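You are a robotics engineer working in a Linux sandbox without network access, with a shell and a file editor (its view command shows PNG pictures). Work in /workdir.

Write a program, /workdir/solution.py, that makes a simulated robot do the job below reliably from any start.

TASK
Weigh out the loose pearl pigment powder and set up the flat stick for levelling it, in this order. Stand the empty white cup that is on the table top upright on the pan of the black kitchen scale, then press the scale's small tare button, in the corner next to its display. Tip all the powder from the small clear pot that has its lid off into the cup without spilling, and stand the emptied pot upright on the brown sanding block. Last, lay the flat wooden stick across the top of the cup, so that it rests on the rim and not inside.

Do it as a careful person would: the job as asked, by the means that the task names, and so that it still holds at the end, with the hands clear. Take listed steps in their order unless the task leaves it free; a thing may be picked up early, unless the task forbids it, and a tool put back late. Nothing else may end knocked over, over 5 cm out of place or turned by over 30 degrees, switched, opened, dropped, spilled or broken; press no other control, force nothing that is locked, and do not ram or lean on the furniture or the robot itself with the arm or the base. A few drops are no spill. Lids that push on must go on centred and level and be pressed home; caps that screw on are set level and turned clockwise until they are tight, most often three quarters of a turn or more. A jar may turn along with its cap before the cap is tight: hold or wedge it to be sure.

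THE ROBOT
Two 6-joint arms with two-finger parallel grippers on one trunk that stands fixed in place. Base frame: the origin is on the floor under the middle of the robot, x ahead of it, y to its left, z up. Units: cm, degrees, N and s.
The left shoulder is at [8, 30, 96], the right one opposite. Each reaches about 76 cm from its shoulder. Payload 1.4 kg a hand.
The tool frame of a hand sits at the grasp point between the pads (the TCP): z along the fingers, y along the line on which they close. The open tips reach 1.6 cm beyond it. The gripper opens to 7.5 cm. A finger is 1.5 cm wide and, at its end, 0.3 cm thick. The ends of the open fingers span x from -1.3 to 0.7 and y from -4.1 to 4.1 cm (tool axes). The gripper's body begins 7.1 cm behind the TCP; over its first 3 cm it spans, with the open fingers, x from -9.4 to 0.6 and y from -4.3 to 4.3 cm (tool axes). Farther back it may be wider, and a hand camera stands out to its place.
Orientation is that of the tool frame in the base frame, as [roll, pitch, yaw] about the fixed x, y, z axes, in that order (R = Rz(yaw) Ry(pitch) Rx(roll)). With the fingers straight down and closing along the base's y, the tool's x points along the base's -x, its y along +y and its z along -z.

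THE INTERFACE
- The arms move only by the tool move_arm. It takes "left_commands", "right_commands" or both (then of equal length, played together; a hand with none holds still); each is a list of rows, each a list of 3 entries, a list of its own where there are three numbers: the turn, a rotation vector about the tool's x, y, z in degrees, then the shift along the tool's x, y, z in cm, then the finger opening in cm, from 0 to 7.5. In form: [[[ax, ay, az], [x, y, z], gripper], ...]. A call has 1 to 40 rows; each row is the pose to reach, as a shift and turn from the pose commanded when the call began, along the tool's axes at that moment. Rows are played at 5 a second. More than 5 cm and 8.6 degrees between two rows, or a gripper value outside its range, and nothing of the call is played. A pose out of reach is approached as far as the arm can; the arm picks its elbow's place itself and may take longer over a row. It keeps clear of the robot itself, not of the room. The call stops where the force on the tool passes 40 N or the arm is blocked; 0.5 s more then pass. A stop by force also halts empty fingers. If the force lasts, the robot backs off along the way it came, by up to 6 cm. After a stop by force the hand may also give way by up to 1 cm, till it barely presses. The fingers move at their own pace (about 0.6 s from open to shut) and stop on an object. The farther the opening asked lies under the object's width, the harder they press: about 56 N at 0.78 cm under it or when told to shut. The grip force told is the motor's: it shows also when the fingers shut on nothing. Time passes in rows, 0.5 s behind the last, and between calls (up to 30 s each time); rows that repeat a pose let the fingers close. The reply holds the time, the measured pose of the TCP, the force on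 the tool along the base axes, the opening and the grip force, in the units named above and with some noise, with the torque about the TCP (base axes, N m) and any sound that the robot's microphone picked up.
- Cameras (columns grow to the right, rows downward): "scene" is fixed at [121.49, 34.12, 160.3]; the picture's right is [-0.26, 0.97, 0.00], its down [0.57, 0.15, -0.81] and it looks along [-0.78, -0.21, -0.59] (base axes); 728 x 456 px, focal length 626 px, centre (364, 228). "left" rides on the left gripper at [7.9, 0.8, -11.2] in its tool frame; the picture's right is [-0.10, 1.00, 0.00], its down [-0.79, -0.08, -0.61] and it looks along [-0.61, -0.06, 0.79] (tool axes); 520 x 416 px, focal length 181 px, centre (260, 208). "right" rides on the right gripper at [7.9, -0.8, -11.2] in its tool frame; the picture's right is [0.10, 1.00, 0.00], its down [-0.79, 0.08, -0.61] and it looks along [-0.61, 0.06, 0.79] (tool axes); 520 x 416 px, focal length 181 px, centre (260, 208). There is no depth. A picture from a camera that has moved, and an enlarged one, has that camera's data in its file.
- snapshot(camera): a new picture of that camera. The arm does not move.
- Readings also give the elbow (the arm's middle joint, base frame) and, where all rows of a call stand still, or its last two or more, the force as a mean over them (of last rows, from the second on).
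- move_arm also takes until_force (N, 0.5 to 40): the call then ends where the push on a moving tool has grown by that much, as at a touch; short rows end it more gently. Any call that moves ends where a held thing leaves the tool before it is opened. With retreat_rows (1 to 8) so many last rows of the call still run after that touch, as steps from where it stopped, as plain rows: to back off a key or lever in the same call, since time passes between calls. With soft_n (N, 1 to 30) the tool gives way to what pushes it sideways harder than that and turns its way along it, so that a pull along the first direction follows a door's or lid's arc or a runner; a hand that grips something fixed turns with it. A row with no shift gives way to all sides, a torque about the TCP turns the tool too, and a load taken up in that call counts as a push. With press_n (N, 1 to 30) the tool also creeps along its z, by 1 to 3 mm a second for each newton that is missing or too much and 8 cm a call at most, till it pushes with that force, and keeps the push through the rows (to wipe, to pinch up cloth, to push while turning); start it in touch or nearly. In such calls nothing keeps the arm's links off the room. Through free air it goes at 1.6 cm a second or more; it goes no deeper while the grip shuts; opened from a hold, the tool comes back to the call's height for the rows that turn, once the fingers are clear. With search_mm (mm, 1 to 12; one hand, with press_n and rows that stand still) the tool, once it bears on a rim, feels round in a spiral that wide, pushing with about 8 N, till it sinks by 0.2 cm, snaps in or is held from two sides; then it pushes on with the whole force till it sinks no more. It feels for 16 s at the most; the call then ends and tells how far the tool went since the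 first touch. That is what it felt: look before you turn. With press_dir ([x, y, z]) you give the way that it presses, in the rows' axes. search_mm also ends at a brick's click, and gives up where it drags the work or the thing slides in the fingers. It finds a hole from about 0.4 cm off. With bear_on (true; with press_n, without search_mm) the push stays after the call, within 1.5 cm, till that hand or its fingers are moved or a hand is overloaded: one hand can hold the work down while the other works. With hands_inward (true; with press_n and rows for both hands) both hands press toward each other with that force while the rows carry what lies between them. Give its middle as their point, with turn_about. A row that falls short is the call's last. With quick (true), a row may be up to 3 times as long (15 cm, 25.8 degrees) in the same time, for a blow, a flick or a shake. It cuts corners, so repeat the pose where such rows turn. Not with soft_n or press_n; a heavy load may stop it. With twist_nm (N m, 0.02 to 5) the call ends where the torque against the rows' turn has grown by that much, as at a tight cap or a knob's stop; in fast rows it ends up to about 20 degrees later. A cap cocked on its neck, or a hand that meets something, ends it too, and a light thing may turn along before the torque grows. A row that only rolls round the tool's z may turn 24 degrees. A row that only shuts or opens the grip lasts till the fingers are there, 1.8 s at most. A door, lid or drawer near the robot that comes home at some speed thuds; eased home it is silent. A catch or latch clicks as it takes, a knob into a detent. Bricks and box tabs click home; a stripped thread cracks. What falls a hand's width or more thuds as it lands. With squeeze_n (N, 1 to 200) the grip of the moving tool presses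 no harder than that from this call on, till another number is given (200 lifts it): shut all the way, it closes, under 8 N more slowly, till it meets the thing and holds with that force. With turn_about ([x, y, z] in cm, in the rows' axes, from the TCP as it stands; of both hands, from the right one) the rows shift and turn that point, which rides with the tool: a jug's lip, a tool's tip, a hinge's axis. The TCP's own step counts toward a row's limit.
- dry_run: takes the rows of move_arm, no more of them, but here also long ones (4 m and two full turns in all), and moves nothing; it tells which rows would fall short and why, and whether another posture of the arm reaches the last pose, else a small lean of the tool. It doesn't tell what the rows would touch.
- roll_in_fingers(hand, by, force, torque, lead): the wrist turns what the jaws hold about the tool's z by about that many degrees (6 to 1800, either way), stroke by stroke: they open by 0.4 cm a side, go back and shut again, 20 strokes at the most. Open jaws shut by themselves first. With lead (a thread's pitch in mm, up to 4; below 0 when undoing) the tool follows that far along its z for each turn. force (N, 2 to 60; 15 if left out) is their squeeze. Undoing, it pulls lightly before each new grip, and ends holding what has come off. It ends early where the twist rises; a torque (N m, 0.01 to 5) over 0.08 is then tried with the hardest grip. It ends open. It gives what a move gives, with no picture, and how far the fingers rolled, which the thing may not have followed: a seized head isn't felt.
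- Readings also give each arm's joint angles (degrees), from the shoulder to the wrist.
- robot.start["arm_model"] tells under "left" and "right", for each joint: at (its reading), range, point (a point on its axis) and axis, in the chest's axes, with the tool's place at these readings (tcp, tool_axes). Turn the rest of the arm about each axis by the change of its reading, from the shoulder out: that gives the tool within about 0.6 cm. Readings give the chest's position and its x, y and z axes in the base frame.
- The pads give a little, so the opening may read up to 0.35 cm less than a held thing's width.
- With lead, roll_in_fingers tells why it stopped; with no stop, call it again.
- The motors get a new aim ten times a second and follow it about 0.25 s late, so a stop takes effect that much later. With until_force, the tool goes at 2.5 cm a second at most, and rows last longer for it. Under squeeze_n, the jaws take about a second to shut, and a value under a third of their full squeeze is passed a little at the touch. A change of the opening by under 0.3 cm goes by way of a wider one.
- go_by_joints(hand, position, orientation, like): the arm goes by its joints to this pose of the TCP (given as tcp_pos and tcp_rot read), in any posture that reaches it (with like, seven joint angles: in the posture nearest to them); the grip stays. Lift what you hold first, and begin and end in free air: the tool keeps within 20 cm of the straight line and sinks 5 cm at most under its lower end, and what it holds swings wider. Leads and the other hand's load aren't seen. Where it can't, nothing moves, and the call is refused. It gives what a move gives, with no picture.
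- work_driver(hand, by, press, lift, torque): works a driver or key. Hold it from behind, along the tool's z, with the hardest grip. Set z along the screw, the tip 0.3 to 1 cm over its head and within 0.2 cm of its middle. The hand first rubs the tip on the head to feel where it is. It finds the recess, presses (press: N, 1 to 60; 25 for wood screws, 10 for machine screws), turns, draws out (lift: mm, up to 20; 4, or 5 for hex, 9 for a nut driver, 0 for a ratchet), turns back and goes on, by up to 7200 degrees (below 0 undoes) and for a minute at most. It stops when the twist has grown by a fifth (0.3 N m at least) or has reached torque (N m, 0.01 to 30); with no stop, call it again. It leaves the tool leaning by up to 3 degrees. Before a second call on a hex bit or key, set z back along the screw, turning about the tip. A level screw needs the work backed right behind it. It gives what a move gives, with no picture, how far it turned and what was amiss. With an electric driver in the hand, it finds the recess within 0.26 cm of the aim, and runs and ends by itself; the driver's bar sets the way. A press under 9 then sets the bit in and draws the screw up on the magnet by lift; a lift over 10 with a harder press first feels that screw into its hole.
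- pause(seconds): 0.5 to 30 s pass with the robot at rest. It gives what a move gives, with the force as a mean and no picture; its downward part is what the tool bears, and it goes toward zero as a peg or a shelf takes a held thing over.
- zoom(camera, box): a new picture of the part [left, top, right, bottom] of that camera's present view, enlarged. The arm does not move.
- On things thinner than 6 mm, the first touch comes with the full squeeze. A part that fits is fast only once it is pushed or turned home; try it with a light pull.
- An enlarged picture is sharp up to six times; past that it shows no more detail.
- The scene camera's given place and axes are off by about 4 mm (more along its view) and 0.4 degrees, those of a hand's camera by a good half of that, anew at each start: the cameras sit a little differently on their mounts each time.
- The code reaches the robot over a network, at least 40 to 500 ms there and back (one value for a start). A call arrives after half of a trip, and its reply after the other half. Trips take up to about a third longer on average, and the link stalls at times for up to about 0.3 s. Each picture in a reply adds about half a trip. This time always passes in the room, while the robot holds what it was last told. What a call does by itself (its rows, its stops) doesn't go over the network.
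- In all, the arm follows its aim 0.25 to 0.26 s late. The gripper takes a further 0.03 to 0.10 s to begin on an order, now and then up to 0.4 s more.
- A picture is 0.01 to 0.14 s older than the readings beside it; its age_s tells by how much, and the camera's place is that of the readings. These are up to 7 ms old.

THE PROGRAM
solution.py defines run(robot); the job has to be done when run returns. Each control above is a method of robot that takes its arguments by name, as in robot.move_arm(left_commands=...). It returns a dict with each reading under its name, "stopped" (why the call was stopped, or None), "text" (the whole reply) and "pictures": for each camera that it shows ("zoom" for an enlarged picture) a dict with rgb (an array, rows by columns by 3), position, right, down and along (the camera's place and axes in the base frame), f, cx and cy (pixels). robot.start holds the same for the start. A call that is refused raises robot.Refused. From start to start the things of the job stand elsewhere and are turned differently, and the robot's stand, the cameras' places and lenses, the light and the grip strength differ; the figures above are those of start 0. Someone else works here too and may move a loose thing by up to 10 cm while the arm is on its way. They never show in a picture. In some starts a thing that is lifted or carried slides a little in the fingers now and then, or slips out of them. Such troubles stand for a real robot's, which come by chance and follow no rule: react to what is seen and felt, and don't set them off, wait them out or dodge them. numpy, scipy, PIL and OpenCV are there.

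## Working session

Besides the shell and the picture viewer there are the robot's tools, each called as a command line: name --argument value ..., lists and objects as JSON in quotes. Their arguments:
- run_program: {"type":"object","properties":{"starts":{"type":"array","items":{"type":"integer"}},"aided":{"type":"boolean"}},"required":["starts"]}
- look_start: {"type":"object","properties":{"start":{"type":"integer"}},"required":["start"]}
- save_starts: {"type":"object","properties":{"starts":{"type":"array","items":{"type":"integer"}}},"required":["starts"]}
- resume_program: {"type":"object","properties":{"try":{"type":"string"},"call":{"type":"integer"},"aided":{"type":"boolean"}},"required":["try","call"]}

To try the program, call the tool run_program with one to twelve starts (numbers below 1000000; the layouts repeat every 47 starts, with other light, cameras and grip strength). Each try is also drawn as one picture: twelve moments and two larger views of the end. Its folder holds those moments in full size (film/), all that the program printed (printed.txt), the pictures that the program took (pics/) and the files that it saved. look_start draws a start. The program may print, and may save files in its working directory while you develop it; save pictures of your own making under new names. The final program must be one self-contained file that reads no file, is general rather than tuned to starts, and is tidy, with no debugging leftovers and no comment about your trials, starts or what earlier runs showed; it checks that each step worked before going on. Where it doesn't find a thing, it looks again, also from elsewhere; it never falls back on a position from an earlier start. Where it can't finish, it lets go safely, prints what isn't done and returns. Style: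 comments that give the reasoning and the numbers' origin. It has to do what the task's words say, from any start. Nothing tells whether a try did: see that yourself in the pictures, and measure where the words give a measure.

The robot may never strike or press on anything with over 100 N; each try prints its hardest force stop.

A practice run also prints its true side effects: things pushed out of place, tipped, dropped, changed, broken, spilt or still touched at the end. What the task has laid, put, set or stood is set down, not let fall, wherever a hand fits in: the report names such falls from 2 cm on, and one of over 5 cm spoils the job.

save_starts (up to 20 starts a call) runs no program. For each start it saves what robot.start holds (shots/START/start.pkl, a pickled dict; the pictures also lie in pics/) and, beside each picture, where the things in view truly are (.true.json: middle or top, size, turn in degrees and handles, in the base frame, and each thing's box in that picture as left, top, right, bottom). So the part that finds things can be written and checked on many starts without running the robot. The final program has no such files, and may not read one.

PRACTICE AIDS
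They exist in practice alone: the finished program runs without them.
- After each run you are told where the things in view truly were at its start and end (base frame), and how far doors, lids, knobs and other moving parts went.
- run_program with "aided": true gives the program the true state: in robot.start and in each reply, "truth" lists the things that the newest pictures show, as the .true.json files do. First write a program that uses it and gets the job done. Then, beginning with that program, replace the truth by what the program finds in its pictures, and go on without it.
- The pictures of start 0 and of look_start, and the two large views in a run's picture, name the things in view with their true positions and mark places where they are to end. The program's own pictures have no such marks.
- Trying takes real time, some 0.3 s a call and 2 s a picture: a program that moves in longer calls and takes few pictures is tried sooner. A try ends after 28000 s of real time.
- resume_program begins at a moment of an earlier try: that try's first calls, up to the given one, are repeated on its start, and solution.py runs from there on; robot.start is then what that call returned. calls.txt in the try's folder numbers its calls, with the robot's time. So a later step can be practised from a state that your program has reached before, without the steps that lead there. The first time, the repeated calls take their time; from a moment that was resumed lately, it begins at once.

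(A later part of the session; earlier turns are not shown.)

```bash
cd /workdir && wc -l dev/parts/* && cat dev/parts/90_job*
```

```text
  110 dev/parts/10_geo.py
  205 dev/parts/20_arm.py
  120 dev/parts/25_view.py
  173 dev/parts/30_cal.py
  273 dev/parts/35_things.py
  117 dev/parts/37_eyes.py
  216 dev/parts/40_plan.py
   63 dev/parts/42_pour.py
  465 dev/parts/90_job.py
 1742 total


# ----------------------------------------------------------------------------------------------------- the job

USES = {"cup": ["cup"], "pot": ["pot", "pot on its side", "pot by its rim"], "stick": ["stick"]}
PARK = np.array([75.0, -25, 95, 70, 90, 0])  # folded and swung outward: off the bench and out of the scene's way
# Hand poses over the bench as (swing, distance, yaw, roll). Those for the calibration differ in every joint, so
# that the joints' errors can be told apart; those for a search look behind the things from three sides.
CALIBRATING = [(0, 36, 0, 0), (-12, 44, -30, -70), (-10, 60, 0, -85), (-8, 38, -35, 20), (10, 38, 35, -20),
               (12, 44, 30, 70), (0, 60, 0, 85)]
SEARCHING = [(0, 36, 0, 0), (0, 58, 0, 0), (25, 48, 0, 0)]


def regripped(way, hold):
    """The same way back from another hold on the thing."""
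    return shifted(hold, (way - way[0])[:, :3, 3])


def slid(old, new):
    """Whether a hold has changed by more than a thing settles, or seems to, as the fingers shut on it."""
    change = np.linalg.inv(old[0]) @ new[0]
    return np.linalg.norm(change[:3, 3]) > 1.2 or np.linalg.norm(turn_of(change)) > 15


def cup_on_pan(cup, scale, within=3.0):
    """Its foot, 2.9 cm in radius, is wholly on the pan and clear of the display up to 5 cm off the middle."""
    return np.linalg.norm(cup.foot - scale.at(PAN)) < within


def upside_down_over(pot, cup):
    return pot.frame[2, 2] < np.cos(np.radians(125)) and np.linalg.norm((pot.top - cup.top)[:2]) < 2.5


def pot_on(pot, stand):
    """Upright, with its middle well inside the stand's edges. The block is hardly wider than the pot."""
    room = (stand.size[0] - 3, stand.size[1] - 1.9, 0.5)
    return not pot.lies and (abs((pot.foot - stand.top) @ stand.frame[:3, :3]) < room).all()


def stick_on_rim(stick, cup):
    """Level at the rim's height and so near the middle that both ends stand well out over the rim."""
    return (abs((cup.top - stick.foot) @ stick.frame[:3, :3]) < (2.5, 1.5, 0.5)).all()


class Job:
    def __init__(self, robot):
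        self.arms = [Arm(robot, side) for side in ("left", "right")]
        self.eyes = Eyes(robot, self.arms)
        self.things, self.others = self.eyes.things, self.eyes.others
        # What is held, by which arm and how: `way` as last seen, `first_way` as gripped; `home` is where it stood.
        self.name = self.arm = self.grip = self.way = self.first_way = self.home = None
        self.faint = set()  # things that are known to be in place although they show poorly from close by
        self.tipped = self.emptied = False

    # Moving the empty hands. One arm works at a time and the other is parked, so they cannot meet.

    def parked(self, arm):
        return PARK * [arm.out * arm.axes[0, 2], 1, 1, 1, 1, 1]

    def move(self, arm, goal):
        arm.rise = 0.0
        if not play({arm: route(arm, goal, self.others())}):
            raise Trouble("the %s arm was stopped on its way" % arm.side)

    def park(self, arms):
        for arm in arms:
            if abs(arm.q - self.parked(arm)).max() > 10:
                self.move(arm, arm.true_pose(self.parked(arm)))

    def travel(self, arm, goal):
        self.park([other for other in self.arms if other is not arm])
        self.move(arm, goal)

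    def wake(self):
        """Before anything is known: lift the hands well over the bench's edge, fold the arms, swing them out."""
        play({arm: arm.readings_for(line(arm.now, shifted(arm.now, max(0.0, BENCH + 11 - arm.now[2, 3]) * UP), 2.5))
              for arm in self.arms})
        folded = {arm: np.r_[arm.q[0], PARK[1:]] for arm in self.arms}
        play({arm: thinned(arm, np.r_[np.linspace(arm.q, q, 30), np.linspace(q, self.parked(arm), 30)])
              for arm, q in folded.items()})

    # Looking.

    def overhead(self, arm, places):
        """Hand pictures from 23 cm over the bench, twice the height of the tins, looking down as far as it can."""
        middle = 0.8 * bearing(self.things["scale"].foot - arm.base) if "scale" in self.things else -20 * arm.out
        views = []
        for swing, distance, yaw, roll in places:
            goals = [arm.polar(middle + swing, distance, BENCH + 23, pitch, yaw, roll) for pitch in range(10, 90, 5)]
            for goal in [goal for goal in goals if arm.ease(goal) > 1.2][:1]:
                self.travel(arm, goal)
                views.append(self.eyes.hand_view(arm))
        return views

    def prepare(self):
        """Find the things, calibrate both arms, and place the things anew with the corrected camera."""
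        self.wake()
        whole = self.eyes.whole()
        self.eyes.chart(whole)
        names = "tin 1", "tin 2", "cup", "scale", "stick", "block", "lid", "pot"  # what hides or carries comes first
        for name in names:
            self.eyes.seek(name, [whole])
        self.eyes.chart(whole)  # once more, now without the things
        for arm in self.arms:
            self.overhead(arm, CALIBRATING)
            if self.eyes.cal.count(arm) < 3:
                raise Trouble("the %s hand's pictures cannot be matched to the bench" % arm.side)
        self.park(self.arms)
        whole.frame = whole.given @ self.eyes.cal.scene
        for name, thing in list(self.things.items()):
            self.eyes.seek(name, [whole], thing.foot, 3)
        for name in names:
            if name not in self.things and name != "lid":
                if name.startswith("tin"):
                    self.hunt(name)
                else:
                    self.find(name)

    def hunt(self, name):
        """Search the whole bench with the scene camera, then with both hands' cameras as well; True if found."""
        views = [self.eyes.whole()]
        if self.eyes.seek(name, views, least=SURE, fallen=True):
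            return True
        for arm in self.arms:
            views += self.overhead(arm, np.multiply(SEARCHING, (arm.out, 1, 1, 1)))
        self.park(self.arms)
        return self.eyes.seek(name, views, least=SURE / 3, fallen=True)  # a chance fit does not hold in all views

    def find(self, name):
        """With the arms out of the way, look where the thing was, and then everywhere."""
        self.park(self.arms)
        if name in self.things and self.eyes.look(name, self.eyes.views(self.things[name].top)):
            return
        if not self.hunt(name):
            raise Trouble("the %s is nowhere to be seen" % name)

    def see(self, name, arm=None):
        if not self.eyes.look(name, self.eyes.views(self.things[name].top, arm, learn=False)):
            self.find(name)
        return self.things[name]

    def still_there(self, name, views):
        """True: a thing is so near its old place that the plan holds; False: it is elsewhere; None: missing."""
        old = self.things[name]
        if self.eyes.look(name, views) is False and name not in self.faint:
            return None
        return bool(self.things[name].shift_from(old) < 1.5)

    def find_missing(self, name):
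        """If a thing that did not show from close by has not moved, only the close view was poor."""
        old = self.things[name]
        self.find(name)
        if self.things[name].shift_from(old) < 1:
            self.faint.add(name)

    # Taking, carrying and setting down.

    def take(self, name, uses, then):
        """Pick a thing up. It is looked at from the stand-off, and again with the fingers round it."""
        for _ in range(7):
            arm, self.things[name], grip, way = plan_take(self.arms, self.things[name], uses, self.others(name), then)
            if abs(arm.gap - grip.opening) > 0.3:
                arm.fingers(grip.opening, 2)
            self.travel(arm, self.things[name].frame @ way[-1])
            there = self.still_there(name, self.eyes.views(self.things[name].top, arm))
            if there:
                arm.go(*(self.things[name].frame @ way[:0:-1]))
                arm.go(self.things[name].frame @ way[0], step=0.5, within=0.2)
                there = self.still_there(name, self.eyes.views(self.things[name].top, arm, learn=False))
                if there and arm.settle(self.things[name].frame @ way[0], 0.35) and self.lift(arm, name, grip, way):
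                    self.faint.discard(name)
                    return
                self.withdraw(arm, grip, way)
                self.see(name, arm)
            elif there is None:
                self.find_missing(name)
        raise Trouble("the %s could not be picked up" % name)

    def lift(self, arm, name, grip, way):
        """Shut the fingers and lift by 2 cm; True if the thing came along as it was gripped, else set it back."""
        thing = self.things[name]
        arm.fingers(0, 5, grip.squeeze, 3)
        note("gap", arm.gap)
        if not grip.holds(arm.gap):
            return False
        self.arm, self.name, self.grip = arm, name, grip
        self.home = np.r_[thing.foot[:2], level_under(thing, self.others(name))] if thing.lies else thing.foot
        self.way = self.first_way = regripped(way, np.linalg.inv(thing.frame) @ arm.now)
        self.carry(line(arm.now, shifted(arm.now, 2 * UP), 0.6))
        views = self.eyes.views(thing.top, arm, learn=False)
        in_hand = self.feel(views)
        stayed = likeness(thing.kind, thing.frame[None], views)[0][0] > max(ENOUGH[thing.kind], in_hand)
        note("left behind", stayed)
        if not stayed and not slid(self.first_way, self.way):
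            return True
        self.name, self.things[name] = None, thing
        arm.go(thing.frame @ (way if stayed else self.way)[0], step=0.6)
        return False

    def feel(self, views):
        """Update the pose of the held thing and the hold on it; returns how well it shows."""
        expected = Thing(self.name, self.arm.now @ np.linalg.inv(self.way[0]), -1)
        thing = self.eyes.in_hand(self.name, expected.frame, self.arm.now, views) or expected
        self.things[self.name] = thing
        self.way = regripped(self.way, np.linalg.inv(thing.frame) @ self.arm.now)
        return thing.score

    def carry(self, poses):
        done = self.arm.follow(poses)
        self.things[self.name] = Thing(self.name, self.arm.now @ np.linalg.inv(self.way[0]))
        if "left the tool" in self.arm.reply["text"] or not self.grip.holds(self.arm.gap):
            raise Lost()
        if not done:
            raise Hindered()

    def arrived(self, target):
        """Look at the goal of a carry and at the held thing; True if the goal is where it was thought to be."""
        views = self.eyes.views((self.things[target].top + self.things[self.name].top) / 2, self.arm, radius=18)
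        there = target == self.name or self.still_there(target, views)
        if there is None:
            raise Hindered(target)
        self.feel(views)
        return there

    def withdraw(self, arm, grip, way):
        """Open gently and go back the way the hand came to a thing."""
        if arm.grip != grip.opening:
            arm.fingers(grip.opening, 2, steps=4)
        arm.go(*(arm.now @ np.linalg.inv(way[0]) @ way[1:]), step=0.8)

    def plan_release(self, spot):
        """(Carry, tool poses from the release back, the thing as it will stand).

        If it has swivelled so that the hand cannot set it down level, it is set down at the slant that the hand
        had when it took it, if need be from a little higher, but always from under 2 cm.
        """
        unswivelled = regripped(self.first_way, pose(self.first_way[0, :3, :3], self.way[0, :3, 3]))
        for way, rise in ((self.way, 0), (unswivelled, 0), (unswivelled, 0.7), (unswivelled, 1.4)):
            thing = Thing(self.name, self.arm.now @ np.linalg.inv(way[0]))
            _, carry, release = plan_put(self.arm, thing, self.grip, way, spot + rise * UP, self.others(self.name))
            if carry is not None:
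                note("release", way is unswivelled, rise)
                return carry, release, Thing(self.name, pose((release[0] @ np.linalg.inv(way[0]))[:3, :3], spot))
        raise Hindered()

    def put(self, spot, target):
        """Stand the held thing on `spot()`, a place that moves with the thing named `target`."""
        arm, name = self.arm, self.name
        for _ in range(4):
            self.carry(self.plan_release(spot())[0])
            if self.arrived(target):
                break
        else:
            raise Hindered()
        carry, release, thing = self.plan_release(spot())
        # Aim 2 mm high: to let a thing down by that much is gentler than to press it on its stand.
        goal, above = (shifted(release[0], height * UP) for height in (0.2, 1.4))
        if np.linalg.norm(turn_of(np.linalg.inv(goal) @ arm.now)) > 15:
            self.carry(carry)
        self.carry(line(arm.now, above))
        arm.settle(above, 0.4)
        arm.go(goal, step=0.35, within=0.3)
        self.name, self.things[name] = None, thing
        self.withdraw(arm, self.grip, release)

    def put_back(self):
        try:
            self.put(lambda: self.home, self.name)
        except Hindered:
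            raise Trouble("the %s cannot be put back" % self.name)

    def recover(self):
        """After a thing has slipped out: open, draw back and find it again."""
        name, self.name = self.name, None
        note("LOST", name, self.arm.reply["stopped"], self.arm.gap)
        self.withdraw(self.arm, self.grip, self.way)
        del self.things[name]
        self.find(name)
        if self.things[name].lies and not self.emptied:
            raise Trouble("the pot slipped out of the fingers and fell over with the powder in it")

    def attempt(self, step, complaint):
        """Repeat a step that takes a thing and stands it down, until it reports that it has worked."""
        for _ in range(5):
            try:
                try:
                    if step():
                        return
                except Hindered as missing:
                    note("HINDERED", missing.args)
                    self.put_back()
                    for name in missing.args:
                        self.find_missing(name)
            except Lost:
                self.recover()
        raise Trouble(complaint)

    def bring(self, name, target, point, done):
        """Move a thing to a point of another one, until a look at it shows `done(thing, target)`."""
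        def spot():
            return self.things[target].at(point)

        def then(arm, thing, grip, way):
            return plan_put(arm, thing, grip, way, spot(), self.others(name))[0]

        def step():
            if target == "block" and self.things[name].lies:
                self.raise_pot()
            self.take(name, USES[name], then)
            self.put(spot, target)
            return done(self.see(name, self.arm), self.things[target])

        self.attempt(step, "the %s does not stay on the %s" % (name, target))

    def raise_pot(self):
        """Stand a pot that is down on the bench on a free tin, where a level hand has room for its camera."""
        tins = [name for name, thing in self.things.items()
                if thing.kind == "tin" and thing.distance(self.things["stick"].foot) > 2]
        if not tins:
            raise Trouble("there is nothing high to stand the pot on")
        self.bring("pot", tins[0], SIZES["tin"][2] * UP, pot_on)

    # The steps.

    def place_cup(self):
        self.bring("cup", "scale", PAN, lambda cup, scale: cup_on_pan(cup, scale, 2.0))

    def restore_cup(self):
        """Stand the cup on the pan again if it or the scale has been moved; True if that was needed."""
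        cup = self.things["cup"]
        if cup_on_pan(cup, self.things["scale"]) or cup_on_pan(cup, self.see("scale")):
            return False
        self.place_cup()
        return True

    def tare(self):
        """Press until the button clicks. It travels 2 mm; the rest of the depth makes the soft arm bear on it."""
        for depth in (0.6, 0.8, 1.0, 1.2, 1.2):
            self.restore_cup()
            button = self.things["scale"].at(BUTTON)
            arm, way = plan_press(self.arms, button, self.others("scale"))
            if arm.grip:
                arm.fingers(0, 4, 10)
            self.travel(arm, way[-1])
            views = self.eyes.views(self.things["scale"].top, arm)
            there = {name: self.still_there(name, views) for name in ("scale", "cup")}
            for name in there:
                if there[name] is None:
                    self.find_missing(name)
            if not all(there.values()):
                continue
            way = shifted(way, self.things["scale"].at(BUTTON) - button)
            arm.go(way[1], step=0.8, within=0.2)
            arm.go(shifted(way[0], -depth * UP), step=0.3)
            heard = arm.reply["text"]
            note("pressed", (arm.now - way[0])[:3, 3], "click" in heard)
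            arm.go(way[-1])
            if "click" in heard + arm.reply["text"]:
                return
        raise Trouble("the tare button gave no click")

    def plan_tipping(self, arm, pot, grip, way):
        """(Cost, carry to the cup, poses of the pour)."""
        cost, poses = plan_pour(arm, way[0], self.things["cup"], self.others("pot"))
        if poses is None:
            return cost, None, None
        beside_cup = shifted(poses[0] @ np.linalg.inv(way[0]), -1.8 * UP)  # a carry ends 1.8 cm or more over its goal
        more, carry = plan_carry(arm, pot, grip, way[0], beside_cup, self.others("pot"))
        return cost + more, carry, poses

    def ready_to_tip(self):
        """(Carry, poses of the pour) for the pot as it is held now. A changed hold is renewed, not poured with."""
        _, carry, poses = self.plan_tipping(self.arm, self.things["pot"], self.grip, self.way)
        if carry is None or slid(self.first_way, self.way) or not cup_on_pan(self.things["cup"], self.things["scale"]):
            raise Hindered()
        return carry, poses

    def tip(self):
        """Take the pot, turn it upside down over the cup and stand it back; True if it is empty."""
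        if self.restore_cup() and not self.tipped:
            self.tare()
        if self.things["pot"].foot[2] < BENCH + 8:
            self.raise_pot()
        self.take("pot", ["pour"], lambda *plan: self.plan_tipping(*plan)[0])
        for _ in range(4):
            self.carry(self.ready_to_tip()[0])
            if self.arrived("cup"):
                break
        else:
            raise Hindered()
        poses = self.ready_to_tip()[1]
        self.tipped = True
        # From 70 degrees on at a third of the pace, so that the powder trickles; then rock out what clings.
        slowly = [blend(a, b, 3) for a, b in zip(poses[7:], poses[8:])]
        self.carry(np.concatenate([line(self.arm.now, poses[0]), poses[1:8]] + slowly))
        self.carry(poses[[-2, -3, -2, -1, -1] * 2])
        self.emptied, before = upside_down_over(self.things["pot"], self.things["cup"]), self.way
        note("tipped", len(poses) * 10 - 10, (self.arm.now - poses[-1])[:3, 3], self.emptied)
        self.carry(poses[::-1])
        # The pot was where the readings put it only if it still sits in the fingers as it did.
        self.arrived("pot")
        self.emptied = self.emptied and not slid(before, self.way)
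        self.put_back()
        self.see("pot", self.arm)
        return self.emptied

    def pour(self):
        self.attempt(lambda: self.emptied or self.tip(), "the pot could not be emptied")

    def place_pot(self):
        self.bring("pot", "block", SIZES["block"][2] * UP, pot_on)

    def place_stick(self):
        self.restore_cup()
        self.bring("stick", "cup", SIZES["cup"][2] * UP, stick_on_rim)

    def finish(self):
        """With the hands clear, look at everything once more and put right what has not held."""
        for _ in range(3):
            self.park(self.arms)
            scale, cup, block, pot, stick = (self.see(name) for name in ("scale", "cup", "block", "pot", "stick"))
            if not pot_on(pot, block):
                self.place_pot()
            elif not stick_on_rim(stick, cup):
                self.place_stick()
            elif cup_on_pan(cup, scale, 4.0):
                return
        raise Trouble("the things do not stay as they were set")

    def give_up(self):
        """Set down whatever is held, where it came from or else right below, and clear the hands."""
        try:
            if self.name:
                self.put_back()
        except Trouble:
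            thing = self.things[self.name]
            height = apply(thing.frame, thing.solid())[:, 2].min() - level_under(thing, self.others(self.name))
            self.arm.go(shifted(self.arm.now, (0.2 - height) * UP), step=0.5)
            self.withdraw(self.arm, self.grip, self.way)
        except Lost:
            self.withdraw(self.arm, self.grip, self.way)
        self.park(self.arms)


def run(robot):
    job = Job(robot)
    steps = [("finding the things", job.prepare),
             ("standing the cup on the scale", job.place_cup),
             ("pressing tare", job.tare),
             ("tipping the powder into the cup", job.pour),
             ("standing the pot on the block", job.place_pot),
             ("laying the stick across the cup", job.place_stick),
             ("the last check", job.finish)]
    for k, (_, step) in enumerate(steps):
        try:
            step()
        except (Trouble, robot.Refused) as reason:
            print("Stopped: %s. Not done: %s." % (reason, ", ".join(what for what, _ in steps[k:])))
            note(traceback.format_exc())
            try:
                job.give_up()
            except (Trouble, robot.Refused) as reason:
                print("The hands could not be cleared: %s." % reason)
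            return
    print("Done: the powder is in the tared cup, the pot is on the block and the stick lies across the rim.")
```

View /workdir/runs/025_start89/film.png

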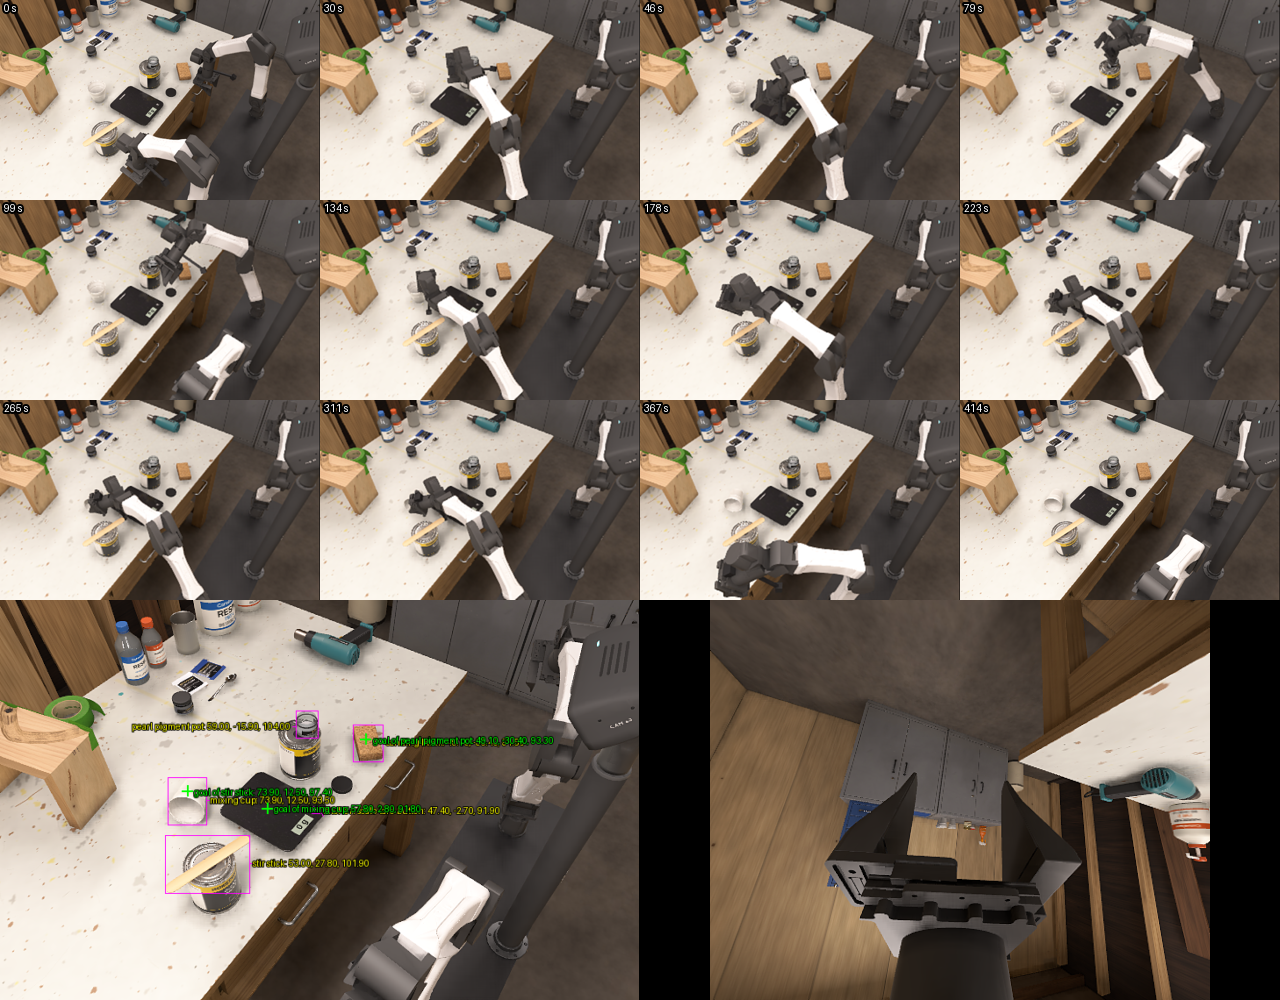

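```bash
cd /workdir && sed -n 38,64p runs/025_start89/calls.txt | cut -c1-400; cat runs/025_start89/printed.txt | head; ls runs/025_start89/pics | sed -n 1,60p | tr '\n' ' '
```

```text
38 114.7 s move_arm
39 117.6 s move_arm
40 126.4 s move_arm
41 133.8 s move_arm
42 133.8 s snapshot
43 134.0 s zoom
44 136.6 s move_arm
45 137.7 s move_arm
46 138.5 s move_arm
47 139.4 s move_arm
48 140.2 s move_arm
49 140.2 s snapshot
50 140.4 s zoom
51 142.1 s move_arm
52 142.8 s move_arm
53 143.6 s move_arm
54 147.1 s move_arm
55 149.5 s move_arm
56 151.9 s move_arm
57 151.9 s snapshot
58 152.1 s zoom
59 161.7 s move_arm
60 167.3 s move_arm
61 167.4 s zoom
62 177.8 s move_arm
63 183.1 s move_arm
64 183.2 s snapshot
Stopped: the cup could not be picked up. Not done: standing the cup on the scale, pressing tare, tipping the powder into the cup, standing the pot on the block, laying the stick across the cup, the last check.
000_left.json 000_left.png 000_right.json 000_right.png 000_scene.json 000_scene.png 004_zoom.json 004_zoom.png 005_zoom.json 005_zoom.png 006_zoom.json 006_zoom.png 007_zoom.json 007_zoom.png 010_left.json 010_left.png 012_left.json 012_left.png 015_left.json 015_left.png 018_left.json 018_left.png 021_left.json 021_left.png 024_left.json 024_left.png 026_left.json 026_left.png 032_right.json 032_right.png 034_right.json 034_right.png 037_right.json 037_right.png 040_right.json 040_right.png 043_right.json 043_right.png 046_right.json 046_right.png 048_right.json 048_right.png 057_left.json 057_left.png 058_zoom.json 058_zoom.png 064_left.json 064_left.png 065_zoom.json 065_zoom.png 074_left.json 074_left.png 075_zoom.json 075_zoom.png 079_zoom.json 079_zoom.png 083_left.json 083_left.png 084_zoom.json 084_zoom.png 
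```

```bash
cd /workdir && cat dev/parts/10_geo.py dev/parts/20_arm.py
```

```text
"""Weigh out the pigment: cup on the scale, tare, pour, pot on the block, stick across the cup.

Arm          models each arm, so that poses can be tried out before anything moves.
Calibration  corrects the arms' readings and the cameras' places from the paint spots on the bench.
Eyes         finds things by laying their outlines and colours over the pictures.
plan_...     choose the arm, the grip and the way that are in reach and clear of everything.
Job          does the steps, looks before and after each, and repeats one that has not held.

Units are cm, degrees and N. A pose is a 4 x 4 matrix, in the base frame unless said otherwise.
"""

import cv2
import numpy as np
from scipy.optimize import least_squares
from scipy.spatial.distance import cdist
from scipy.spatial.transform import Rotation

BENCH = 90.0  # height of the bench top
FAR = 87.0  # the strip of bench beyond this x is cluttered with tools, so it counts as a wall
UP = np.array([0.0, 0.0, 1.0])


class Trouble(Exception):
    """A step cannot be finished."""


class Lost(Exception):
    """The thing is no longer in the fingers."""


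class Hindered(Exception):
    """The thing is still held, but its step has to begin again. The arguments name what is missing."""


# ---------------------------------------------------------------------------------------------------- geometry
# Most of these take whole arrays of angles or poses, so that thousands of candidates are rated at once.


def turn(vector):
    """Rotation matrices of rotation vectors."""
    vector = np.asarray(vector, float)
    flat = Rotation.from_rotvec(vector.reshape(-1, 3), degrees=True).as_matrix()
    return flat.reshape(vector.shape + (3,))


def about(axis, angle):
    """Rotation matrices about the coordinate axis 0, 1 or 2."""
    return turn(np.multiply.outer(angle, np.eye(3)[axis]))


def turn_of(matrix):
    """Rotation vectors of rotation matrices or poses."""
    return Rotation.from_matrix(matrix[..., :3, :3]).as_rotvec(degrees=True)


def pose(rotation=np.eye(3), place=(0, 0, 0)):
    place = np.asarray(place, float)
    out = np.zeros(np.broadcast_shapes(rotation.shape[:-2], place.shape[:-1]) + (4, 4))
    out[..., :3, :3], out[..., :3, 3], out[..., 3, 3] = rotation, place, 1
    return out


def shifted(frame, by):
    return pose(place=by) @ frame


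def nudge(x):
    """The pose made of a small turn x[:3] and a shift x[3:6]."""
    return pose(turn(x[:3]), x[3:6])


def apply(frame, points):
    """Points (m, 3) of a frame, or of many frames, in the outer axes."""
    return np.asarray(points, float) @ np.swapaxes(frame[..., :3, :3], -1, -2) + frame[..., None, :3, 3]


def heading(angle):
    """The level unit vector at this angle from x."""
    angle = np.radians(angle)
    return np.stack([np.cos(angle), np.sin(angle), 0 * angle], -1)


def bearing(vector):
    return np.degrees(np.arctan2(vector[..., 1], vector[..., 0]))


def wrap(angle):
    return (angle + 180) % 360 - 180


def grid(*axes):
    """All combinations of these values, one a row."""
    return np.stack(np.meshgrid(*axes, indexing="ij"), -1).reshape(-1, len(axes)).astype(float)


def pointing(yaw, pitch, roll=0.0):
    """Tool axes with the fingers `pitch` degrees from straight down, towards `yaw`."""
    return about(2, yaw) @ about(1, 180 - pitch) @ about(2, roll)


def blend(a, b, n):
    """n poses along the straight line from a (left out) to b."""
    t = np.arange(1, n + 1)[:, None] / n
    return pose(a[:3, :3] @ turn(t * turn_of(np.linalg.inv(a) @ b)), a[:3, 3] + t * (b - a)[:3, 3])


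def line(a, b, step=1.0):
    """The straight way from a to b in steps of `step` cm, or three times as many degrees."""
    size = max(np.linalg.norm((b - a)[:3, 3]), np.linalg.norm(turn_of(np.linalg.inv(a) @ b)) / 3)
    return blend(a, b, int(size / step) + 1)


# -------------------------------------------------------------------------------------------------------- arms

JOINTS = [0, 1, 3, 4, 5, 6]  # of the seven angles in a reading, the third never changes
# Friction keeps each joint about this many degrees behind its command; the loaded shoulder and elbow the most.
SLACK = np.array([0.25, 0.55, 0.45, 0.25, 0.3, 0.3])
MOST_ROWS = 40  # in one call


def hand_balls(gap):
    """The hand as balls (x, y, z, radius) in the tool frame, after the robot's description.

    The fingers are wedges that grow from their tips at z = 1.6 to the body at z = -7.1. Behind them come the
    body, the wrist, and the stalk that carries the camera on the +x side.
    """
    balls = []
    for z, back, thick in [(1.3, -0.6, 0.5), (0.5, -1.2, 0.6), (-0.5, -2.0, 0.9), (-2, -3.2, 1.6),
                           (-3.8, -5.3, 2.4), (-5.8, -9.2, 3.0)]:
        r = thick / 2
        for x in np.linspace(0.7 - r, back + r, int((0.7 - back) / (1.6 * r + 0.3)) + 1):
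            balls += [(x, side * (gap / 2 + r), z, r) for side in (-1, 1)]
    balls += [(x, y, -8.4, 1.7) for x in (-0.9, -4.4, -7.9) for y in (-3, 0, 3)]
    balls += [(-4.4, 0, z, 3.1) for z in (-11, -14, -17)]
    balls += [(x, 0, -12.2, 1.0) for x in (0, 2, 4, 6)]
    balls += [(8.6, y, -12.1, 1.8) for y in (-0.8, 0.8)]
    return np.array(balls)


class Arm:
    """One arm. `q` stands for its six joint readings; poses are true ones, with the calibration applied."""

    def __init__(self, robot, side):
        self.robot, self.side, self.reply = robot, side, robot.start
        self.out = 1 if side == "left" else -1
        self.grip, self.slack = 7.5, np.zeros(6)
        # Set by the calibration: the joints' zero errors, their give under load and the camera's seat.
        self.offset, self.sag, self.mount = np.zeros(6), np.zeros(6), np.eye(4)
        self.rise = 0.0  # what is left of the height error, as seen at the place of work
        model, chest = robot.start["arm_model"][side], np.array(robot.start["chest position"])
        self.low, self.high = np.array(model["range"])[JOINTS].T
        self.zero = np.array(model["at"])[JOINTS]
        self.points = np.array(model["point"])[JOINTS] + chest
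        self.axes = np.array(model["axis"])[JOINTS]
        tool = pose(Rotation.from_matrix(np.transpose(model["tool_axes"])).as_matrix(), model["tcp"] + chest)
        # Restate the model for the posture in which all axes lie along the base's; `inverse` builds on that.
        upright = np.array([0, 0, 0, 0, 90.0, 0])
        links = self.links(upright)
        self.tool = links[-1] @ tool
        self.points = np.array([apply(f, [p])[0] for f, p in zip(links, self.points)])
        self.axes = np.round([f[:3, :3] @ a for f, a in zip(links, self.axes)])
        self.zero = upright
        self.base = self.points[0]
        self.wrist = np.array([self.points[5, 0], self.base[1], self.points[4, 2]])

    def links(self, q):
        """How each link has moved from the model's posture."""
        frame, out = np.eye(4), []
        for j, (point, axis) in enumerate(zip(self.points, self.axes)):
            rotation = turn(np.multiply.outer(q[..., j] - self.zero[j], axis))
            frame = frame @ pose(rotation, point - rotation @ point)
            out.append(frame)
        return out

    def forward(self, q):
        """The tool's pose as the robot reads it."""
        return self.links(q)[-1] @ self.tool

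    def inverse(self, frame):
        """(Joint angles for a pose as read, how far the arm is short of its full stretch).

        The first joint swings an upright plane, the next three bend in it (complex numbers here), and the
        last two turn the hand about the wrist point.
        """
        hand = frame @ np.linalg.inv(self.tool)
        wrist = apply(hand, [self.wrist])[..., 0, :] - self.base
        swing = bearing(wrist)
        lean, yaw, roll = Rotation.from_matrix(about(2, -swing) @ hand[..., :3, :3]).as_euler("YXZ").T
        chain = np.diff(np.vstack([self.points[:4], self.wrist]), axis=0)
        foot, upper, fore, last = chain[:, 2] + 1j * chain[:, 0]
        w = wrist[..., 2] + 1j * np.hypot(wrist[..., 0], wrist[..., 1]) - foot - last * np.exp(1j * lean)
        cosine = (abs(w) ** 2 - abs(upper) ** 2 - abs(fore) ** 2) / (2 * abs(upper * fore))
        elbow = np.arccos(np.clip(cosine, -1, 1)) - np.angle(fore / upper)
        shoulder = np.angle(w / (upper + fore * np.exp(1j * elbow)))
        q = np.degrees(np.stack([np.radians(swing) * self.axes[0, 2], shoulder, elbow, lean - shoulder - elbow,
                                 yaw * self.axes[4, 0], roll * self.axes[5, 2]], -1))
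        q[..., 3] = wrap(q[..., 3])
        return q + self.zero, abs(upper) + abs(fore) - abs(w)

    def levers(self, q):
        """The lever of the hand's weight about each joint; a soft joint gives in proportion to it."""
        links = self.links(q)
        centre = apply(links[-1] @ self.tool, [(-4.4, 0, -10)])[..., 0, :]  # middle of the gripper's body
        return np.stack([(np.cross(centre - apply(f, [p])[..., 0, :], -UP) * (f[..., :3, :3] @ a)).sum(-1)
                         for f, p, a in zip(links, self.points, self.axes)], -1)

    def true_pose(self, q):
        return shifted(self.forward(q + self.offset + self.sag * self.levers(q)), self.rise * UP)

    def readings_for(self, frames):
        q = self.inverse(shifted(frames, -self.rise * UP))[0] - self.offset
        return q - self.sag * self.levers(q)

    def ease(self, frames):
        """Room left to the reach, in cm. 3 degrees to a joint's end count as 1 cm, after a margin of 2."""
        q, spare = self.inverse(frames)
        q = q - self.offset
        return np.minimum(spare, (np.minimum(q - self.low, self.high - q).min(-1) - 2) / 3)

    def balls(self, frames, gap):
        """Hand, forearm (8 cm thick) and wrist motors at these tool poses, as (centres, radii)."""
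        links = self.links(self.inverse(frames)[0])
        elbow, knuckle = self.points[2], self.points[3]
        hand = hand_balls(gap)
        parts = [apply(frames, hand[:, :3]),
                 apply(links[2], np.linspace(elbow, knuckle, 5)),
                 apply(links[3], [self.points[4] + (-1.5, 0, 0), self.points[4] + (-0.5, 0, -4.5)])]
        return np.concatenate(parts, -2), np.r_[hand[:, 3], [4.0] * 5, 3.7, 3.7]

    def body(self):
        """The whole arm as it stands, as balls (x, y, z, radius) a little larger than life, to mask it."""
        centres, radii = self.balls(self.now, self.gap)
        elbow, knuckle = centres[-7], centres[-3]
        limbs = np.concatenate([np.linspace(self.base, elbow, 10), np.linspace(elbow, knuckle, 10)])
        return np.c_[np.concatenate([centres, limbs]), np.r_[radii + 0.35, [5.0] * 20]]

    @property
    def q(self):
        """The angles come rounded to 0.1 degrees, so they are reckoned from the finer reading of the tool."""
        rotation = Rotation.from_euler("xyz", self.reply[self.side + "_tcp_rot"], degrees=True).as_matrix()
        fine = self.inverse(pose(rotation, self.reply[self.side + "_tcp_pos"]))[0]
        rounded = np.array(self.reply[self.side + "_joint angles"])[JOINTS]
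        return fine if abs(fine - rounded).max() < 0.3 else rounded

    @property
    def now(self):
        return self.true_pose(self.q)

    @property
    def gap(self):
        return self.reply[self.side + "_finger_gap"]

    def rows(self, joints):
        """The present aim and the poses to command for these joint readings, each led by the friction's slack."""
        here = self.q
        rows = [self.forward(here + self.slack)]
        for goal in joints:
            # Near full stretch a short step of the hand whips the elbow round, which sets a soft arm swinging.
            pace = np.interp(min(here[2], goal[2]), [40, 75], [1.5, 8])
            for q in np.linspace(here, goal, int(abs(goal[2] - here[2]) / pace) + 2)[1:]:
                self.slack = np.clip(self.slack + q - here, -SLACK, SLACK)
                rows.extend(line(rows[-1], self.forward(q + self.slack), 2.7))  # 8.1 degrees; 8.6 are allowed
                here = q
        return np.array(rows)

    def follow(self, frames):
        return play({self: self.readings_for(np.asarray(frames))})

    def go(self, *goals, step=1.0, within=None):
        """Along straight lines through these poses at `step` cm a row, to `within` cm of the last if given."""
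        done = self.follow(np.concatenate([line(a, b, step) for a, b in zip((self.now,) + goals, goals)]))
        return done and (within is None or self.settle(goals[-1], within))

    def settle(self, goal, within):
        """Make up for what the tool has come to rest off its goal; False if stopped."""
        for _ in range(3):
            note("  settle", (self.now - goal)[:3, 3])
            if np.linalg.norm((self.now - goal)[:3, 3]) < within:
                break
            if not self.follow([goal]):
                return False
        return True

    def fingers(self, opening, rows, squeeze=200, steps=1):
        """Move the fingers in `steps` rows and wait `rows` more for them. A squeeze of 200 N means no limit."""
        openings = list(np.linspace(self.gap, opening, steps + 1)[1:].clip(0, 7.5)) + [opening] * rows
        self.grip = opening
        commands = [[[0, 0, 0], [0, 0, 0], float(g)] for g in openings]
        self.reply = self.robot.move_arm(**{self.side + "_commands": commands}, squeeze_n=squeeze)

    def polar(self, swing, distance, height, pitch, yaw, roll):
        """A tool pose given round the arm's base."""
        place = self.base + distance * heading(swing)
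        place[2] = height
        return pose(pointing(swing + yaw, pitch, roll), place)


def play(moves):
    """Play joint readings on one arm or on both; False if the robot stopped short."""
    rows = {arm: arm.rows(joints) for arm, joints in moves.items()}
    count = max(len(r) for r in rows.values())
    for k in range(1, count, MOST_ROWS):
        commands = {}
        for arm, r in rows.items():
            poses = r[np.minimum(np.arange(k - 1, min(k + MOST_ROWS, count)), len(r) - 1)]
            commands[arm.side + "_commands"] = [[turn_of(s).tolist(), s[:3, 3].tolist(), float(arm.grip)]
                                                for s in np.linalg.inv(poses[0]) @ poses[1:]]
        reply = arm.robot.move_arm(**commands)
        for arm in moves:
            arm.reply = reply
            arm.slack = arm.slack * (not reply["stopped"])  # after a stop the command is the measured pose
        if reply["stopped"]:
            note("stopped", reply["stopped"])
            return False
    return True
```

```bash
cd /workdir && cat dev/parts/40_plan.py dev/parts/42_pour.py
```

```text
# ---------------------------------------------------------------------------------------------------- planning
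# Plans are ranked by a cost, in which 1 is a small drawback, 10 a near miss and infinity a refusal.


def clearance(points, radii, things, weight=1.0):
    """The least distance, for each set of balls, to the things and the bench."""
    least = np.minimum(points[..., 2] - BENCH, FAR - points[..., 0])
    for thing in things:
        least = np.minimum(least, thing.distance(points))
    return ((least - radii) * weight).min(-1)


def cost_of(arm, ways, gap, things, want=2.0, need=0.4):
    """The cost of each way (..., m, 4, 4) of the tool, by its room in the reach and to the things.

    The calibrated hand is good to about 0.4 cm, so that much room is needed; room beyond `want` is no gain.
    The fingertips have to go near things and are placed by sight, so they get by with under half of it.
    """
    flat = ways.reshape(-1, 4, 4)
    ease, clear = arm.ease(flat), np.full(len(flat), -9.0)
    if (ease > 0).any():
        points, radii = arm.balls(flat[ease > 0], gap)
        clear[ease > 0] = clearance(points, radii, things, weight=np.where(radii < 0.5, 2.2, 1))
    ease, clear = (a.reshape(ways.shape[:-2]).min(-1) for a in (ease, clear))
    cost = 3 * np.clip(1 - ease, 0, 1) ** 2 + 10 * np.clip((want - clear) / (want - need), 0, 1) ** 2
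    return np.where((ease > 0.1) & (clear > need), cost, np.inf)


def cheapest(plans, complaint):
    """The best of these (cost, ...) without its cost."""
    plans = [plan for plan in plans if np.isfinite(plan[0])]
    if not plans:
        raise Trouble(complaint)
    best = min(plans, key=lambda plan: plan[0])
    note("plan", best[0], best[1].side, "of", len(plans))
    return best[1:]


def thinned(arm, joints):
    """Drop the joint steps that move the tool by under 1.5 cm, as each would take a row's time."""
    frames, keep, last = arm.forward(joints), [], arm.forward(arm.q)
    for k, frame in enumerate(frames):
        if len(line(last, frame, 1.5)) > 1 or k == len(frames) - 1:
            keep.append(k)
            last = frame
    return joints[keep]


def route(arm, goal, things):
    """Joint readings that take the empty hand to a pose: directly if that is clear, else by two waypoints.

    A moving arm trails and cuts corners, so it keeps 3.5 cm off things, except where it begins or ends nearer.
    """
    start, end = arm.q, arm.readings_for(goal)
    random = np.random.default_rng(0)
    thirds, t = np.linspace(start, end, 4), np.linspace(0, 1, 13)[1:, None]
    ends = clearance(*arm.balls(arm.true_pose(np.array([start, end])), arm.grip), things)
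    options = []
    for spread in (0, 8, 16, 30):  # degrees by which the waypoints may stray
        keys = np.repeat(thirds[None], 120 if spread else 1, 0)
        vias = (keys[:, 1:3] + spread * random.normal(size=(len(keys), 2, 6))).clip(arm.low + 4, arm.high - 4)
        vias[..., 2] = vias[..., 2].clip(min(50, start[2], end[2]))  # no needless stretching of the elbow
        keys[:, 1:3] = vias
        ways = (keys[:, :-1, None] + t * np.diff(keys, axis=1)[:, :, None]).reshape(len(keys), -1, 6)
        frames = arm.true_pose(ways.reshape(-1, 6))
        clear = clearance(*arm.balls(frames, arm.grip), things).reshape(len(keys), -1)
        apart = cdist(frames[:, :3, 3], [arm.now[:3, 3], goal[:3, 3]])
        wanted = (ends + 0.15 * apart).min(1).clip(max=3.5).reshape(len(keys), -1)
        lack = (wanted - clear).clip(0).max(1)
        cost = 100 * lack + np.linalg.norm(np.diff(keys, axis=1), axis=2).sum(1) / 3
        options += zip(cost, lack, clear.min(1), ways)
        _, lack, least, way = min(options, key=lambda option: option[0])
        if lack < 0.3:
            break
    note("route", arm.side, np.array([lack, least]), ends)
    if least < min(0.8, ends.min() - 0.2):
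        raise Trouble("there is no clear way for the %s arm" % arm.side)
    # Ease into the end and wait there, so that the arm is still for the picture that follows.
    return np.vstack([thinned(arm, way[:-2]), way[-3] + np.outer([0.4, 0.7, 0.9, 1, 1, 1], way[-1] - way[-3])])


class Grip:
    """One manner of holding a thing, in its variants.

    `ways` are tool poses in the thing's frame, from the hold back to a stand-off; `cost` ranks them. `opening`
    is that of the approach, and `held` the span of finger gaps that mean the thing is between the pads. Squeezes
    of 20 and 25 N hold a few grams very firmly and spare the thin plastic.
    """

    def __init__(self, use):
        back = np.array([0, 1.5, 3, 4.5])[:, None]
        if use == "cup":
            # At 8.8 cm it is wider than the hand opens, so its wall is pinched just under the rim, with the
            # fingers rolled to the wall's slope. A steep hand is best, but only a flat one reaches far.
            side, pitch = grid([-1, 1], np.arange(30, 81, 2.5)).T
            places = np.stack([0 * side, 4.1 * side, 9.5 - np.interp(pitch, [45, 70], [1.3, 0.7])], 1)
            holds, away = pose(about(0, -side * 6) @ pointing(0 * pitch, pitch), places), back * (-0.4, 0, 1)
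            self.cost, self.opening, self.squeeze, self.held = pitch / 4, 3.0, 20, (0.15, 1.2)
        elif use == "pour":
            # Level and low on the pot: a roll of the wrist then tips it, and the fingers are far from its mouth.
            pitch = np.array([90.0, 82, 75])
            holds = pose(pointing(0 * pitch, pitch), (-0.4, 0, 1.8))
            away = np.array([(0, 0, 0), (-2, 0, 0.5), (-4, 0, 1.5), (-6, 0, 3)])
            self.cost, self.opening, self.squeeze, self.held = 0 * pitch, 7.5, 25, (4.3, 6.0)
        elif use == "pot":
            # Slanting, since the camera under a level hand would hit the bench beside the low block.
            pitch = np.arange(30, 66, 2.5)
            holds, away = pose(pointing(0 * pitch, pitch), (-0.5, 0, 2.3)), back * (-0.7, 0, 1)
            self.cost, self.opening, self.squeeze, self.held = abs(pitch - 50) / 10, 7.5, 25, (4.3, 6.0)
        elif use == "pot on its side":
            # Across the body of a fallen pot, from any slant that lets the hand stand it up afterwards.
            pitch = np.arange(-60, 111, 10.0)
            axes = pointing(0 * pitch, pitch)
            holds, away = pose(axes, 2.0 * UP - 0.3 * axes[:, :, 2]), -1.2 * back * axes[:, None, :, 2]
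            self.cost, self.opening, self.squeeze, self.held = abs(pitch - 60) / 60, 7.0, 25, (4.3, 6.0)
        elif use == "pot by its rim":
            # For a pot that stands too close to something for the open hand: the fingertips pinch its neck.
            side, pitch = grid([-1, 1], np.arange(20, 66, 5)).T
            axes = pointing(0 * pitch, pitch)
            holds = pose(axes, np.outer(side, (0, 2.35, 0)) + (0.2, 0, 3.2) - axes @ (0.7, 0, 1.6))
            away = back * (-0.4, 0, 1)
            self.cost, self.opening, self.squeeze, self.held = pitch / 10, 2.0, 20, (0.05, 1.2)
        else:
            # The stick, by its flats, near an end: that stands out over the tin, and later over the cup's rim.
            # It is too thin to show in the finger gap, so only the pictures tell whether it is held.
            yaw, roll = grid(np.arange(-90, 91, 15), [-90, 90]).T
            holds = pose(pointing(yaw, 90 + 0 * yaw, roll), (-8.3, 0, 0.3))
            away = np.array([0, -1.5, -3.5, -5.5])[:, None] * heading(yaw)[:, None] + np.outer([0, 0, 0.3, 2], UP)
            self.cost, self.opening, self.squeeze, self.held = abs(yaw) / 90, 3.0, 20, (-1, 0.6)
        self.ways = shifted(holds[:, None], away)

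    def holds(self, gap):
        return self.held[0] < gap < self.held[1]


def level_under(thing, things):
    """The height of the bench, or of what stands on it, below a thing."""
    return max([BENCH] + [t.top[2] for t in things if t.distance(thing.foot * (1, 1, 0) + t.top[2] * UP) < 1])


def plan_carry(arm, thing, grip, hold, goal, things):
    """(Cost, tool poses) that lift a held thing and swing it round the arm's base to above `goal`.

    A low way is preferred, so long as the thing keeps 1.3 cm off the others even if it sags 2.2 cm in the grip.
    """
    plans = [(np.inf, None)]
    a, b = thing.frame @ hold, goal @ hold
    n = int(np.linalg.norm((b - a)[:3, 3]) / 1.5 + np.linalg.norm(turn_of(np.linalg.inv(a) @ b)) / 6) + 2
    for rise in (1.8, 3.5, 5.5, 8, 11, 15):
        level = max(level_under(thing, things), goal[2, 3]) + rise
        tops = [shifted(a, (level - thing.foot[2]) * UP), shifted(b, (level - goal[2, 3]) * UP)]
        swings = [bearing(top[:3, 3] - arm.base) for top in tops]
        if thing.lies:  # it is righted on the way up
            tops[0][:3, :3] = about(2, swings[0] - swings[1]) @ b[:3, :3]
        unswung = [pose(about(2, -swing)) @ shifted(top, -arm.base) for top, swing in zip(tops, swings)]
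        over = pose(about(2, np.linspace(*swings, n + 1)[1:]), arm.base) @ blend(*unswung, n)
        way = np.concatenate([line(a, tops[0]), over, line(tops[1], shifted(b, 1.5 * UP))])
        cost = cost_of(arm, way[None], np.mean(grip.held), things)[0]
        if np.isfinite(cost):
            clear, sagged = (clearance(apply(poses @ np.linalg.inv(hold), thing.solid(1.5)), 0, things)
                             for poses in (way, shifted(over, -2.2 * UP)))
            wanted = np.minimum(1.3, 0.4 * cdist(way[:, :3, 3], [a[:3, 3], b[:3, 3]]).min(1))
            cost += rise / 2 + 20 * (wanted - clear).clip(0).max() + 3 * max(0, 1.3 - sagged.min())
            plans.append((cost if clear.min() > -0.2 else np.inf, np.concatenate([line(a, tops[0]), over])))
    return min(plans, key=lambda plan: plan[0])


def plan_put(arm, thing, grip, way, spot, things):
    """(Cost, carry, tool poses from the release back) to stand a held thing on a spot, turned as suits the arm."""
    turns = np.arange(-180, 180, 10)
    goals = pose(about(2, thing.yaw + turns), spot)
    puts = goals[:, None] @ way
    costs = cost_of(arm, puts, grip.opening, things) + abs(turns) / 90
    plans = [(np.inf, None, None)]
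    for k in np.argsort(costs)[:min(4, np.isfinite(costs).sum())]:
        cost, carry = plan_carry(arm, thing, grip, way[0], goals[k], things)
        plans.append((costs[k] + cost, carry, puts[k]))
    return min(plans, key=lambda plan: plan[0])


def plan_take(arms, thing, uses, things, then):
    """(Arm, the thing as turned for the grip, grip, way) for the first of these uses that works.

    `then` gives the cost of what is to follow. The nearer arm and a hand that points away from it are preferred.
    """
    frames = thing.frame @ pose(about(2, np.arange(-180, 180, 10 if thing.kind in ROUND else 180)))
    plans = []
    for grip in map(Grip, uses):
        picks = frames[:, None, None] @ grip.ways
        for arm in arms:
            reach = thing.foot - arm.base
            costs = cost_of(arm, picks, grip.opening, things) + grip.cost + np.linalg.norm(reach) / 15
            costs += abs(wrap(bearing(picks[..., 0, :3, 2]) - bearing(reach))) / 90
            for j, way in enumerate(grip.ways):
                i = costs[:, j].argmin()
                if np.isfinite(costs[i, j]):
                    turned = Thing(thing.kind, frames[i])
                    plans.append((costs[i, j] + then(arm, turned, grip, way), arm, turned, grip, way))
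        if any(np.isfinite(plan[0]) for plan in plans):
            break
    return cheapest(plans, "no arm can both take the %s and bring it where it is to go" % thing.kind)


def plan_press(arms, button, things):
    """(Arm, tool poses from the touch upward) that set the shut fingertips steeply on the button."""
    plans = []
    for arm in arms:
        aside, pitch = grid(np.arange(-90, 91, 10), np.arange(0, 46, 5)).T
        axes = pointing(bearing(button - arm.base) + aside, pitch)
        touches = pose(axes, button - axes @ (0.2, 0, 1.6))
        ways = shifted(touches[:, None], np.outer([0, 1, 2.5, 4], UP))
        cost = cost_of(arm, ways, 0.0, things, want=1.7, need=1.0) + abs(pitch - 10) / 10 + abs(aside) / 60
        plans.append((cost.min(), arm, ways[cost.argmin()]))
    return cheapest(plans, "no arm can reach the tare button")


def tipped(cup, tilt, side, yaw, height):
    """(Poses of the pot tilted towards `side`, the lowest points of its lip), these `height` over the cup's rim."""
    mouth, tall = 2.45, SIZES["pot"][2]
    axes = about(2, yaw) @ turn(tilt[..., None] * heading(side + 90))
    lip = (axes @ (mouth * heading(side) + tall * UP)[..., None])[..., 0]
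    # Powder leaves with some way on it, so the lip is 0.7 cm short of the cup's middle while it flows; upside
    # down, the whole mouth is centred. Until the pot lies level, its foot too has to be over the rim.
    short = np.interp(tilt, [110, 180], [0.7, mouth])
    height = np.maximum(height, 1.8 + tall * np.cos(np.radians(tilt)))
    spout = cup.top + height[..., None] * UP - short[..., None] * heading(yaw + side)
    return pose(axes, spout - lip), spout


def pour_costs(arm, hold, cup, things, cells):
    """For each (tilt, side, yaw) of the pot: (the cost, the lip's best height), low but with the hand clear."""
    cost, heights = np.full(len(cells), np.inf), np.zeros(len(cells))
    for height in (2.0, 3.0, 4.0, 5.0, 6.5):
        todo = np.flatnonzero(cost > 0.25 * height)
        pots, spouts = tipped(cup, *cells[todo].T, height)
        ease = arm.ease(pots @ hold)
        todo, pots, spouts, ease = (a[ease > 0.3] for a in (todo, pots, spouts, ease))
        if not len(todo):
            continue
        points, radii = arm.balls(pots @ hold, 5.4)
        clear = clearance(points, radii, things)
        # From a tilt of 70 degrees on powder may fall, and no part of the hand may be under the lip.
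        offset = points - spouts[:, None]
        stream = np.hypot(np.hypot(offset[..., 0], offset[..., 1]), 3 * offset[..., 2].clip(0)) - radii
        stream = np.where(cells[todo, 0] >= 70, stream.min(1), np.inf)
        here = 0.25 * height + np.clip(1 - ease, 0, 1) + sum(2 * np.clip(2 - a, 0, 2) ** 2 for a in (clear, stream))
        better = (here < cost[todo]) & (clear >= 1) & (stream >= 1)
        cost[todo[better]], heights[todo[better]] = here[better], height
    return cost, heights


def plan_pour(arm, hold, cup, things):
    """(Cost, tool poses 10 degrees apart) from upright beside the cup to as near upside down as the arm can.

    The pot may tilt to any side and turn about the upright meanwhile; the smoothest chain of poses is taken.
    """
    tilts = np.arange(0, 171, 10.0)
    cells = grid(tilts, np.arange(-75, 76, 7.5), np.arange(-120, 121, 10.0) + bearing(cup.foot - arm.base))
    cost, heights = pour_costs(arm, hold, cup, things, cells)
    poses = tipped(cup, *cells.T, heights)[0] @ hold
    joints = arm.inverse(poses)[0].reshape(len(tilts), -1, 6)
    cost, poses = cost.reshape(len(tilts), -1), poses.reshape(len(tilts), -1, 4, 4)
    turns = cells[:cost.shape[1], 1:]
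    jump = cdist(turns, turns, "chebyshev") > 20
    totals, came = [cost[0]], []
    for k in range(1, len(tilts)):
        options = np.where(jump, np.inf, totals[-1][:, None] + cdist(joints[k - 1], joints[k], "sqeuclidean") / 400)
        totals.append(cost[k] + options.min(0))
        came.append(options.argmin(0))
    worth = [total.min() - 0.7 * tilt for total, tilt in zip(totals, tilts)]  # tilt outweighs all but a near miss
    last = int(np.argmin(worth))
    if tilts[last] < 130 or np.isinf(worth[last]):  # the wall must slope by 40 degrees for powder to slide off
        return np.inf, None
    chain = [totals[last].argmin()]
    for options in came[:last][::-1]:
        chain.append(options[chain[-1]])
    return worth[last], poses[np.arange(last + 1), chain[::-1]]
```

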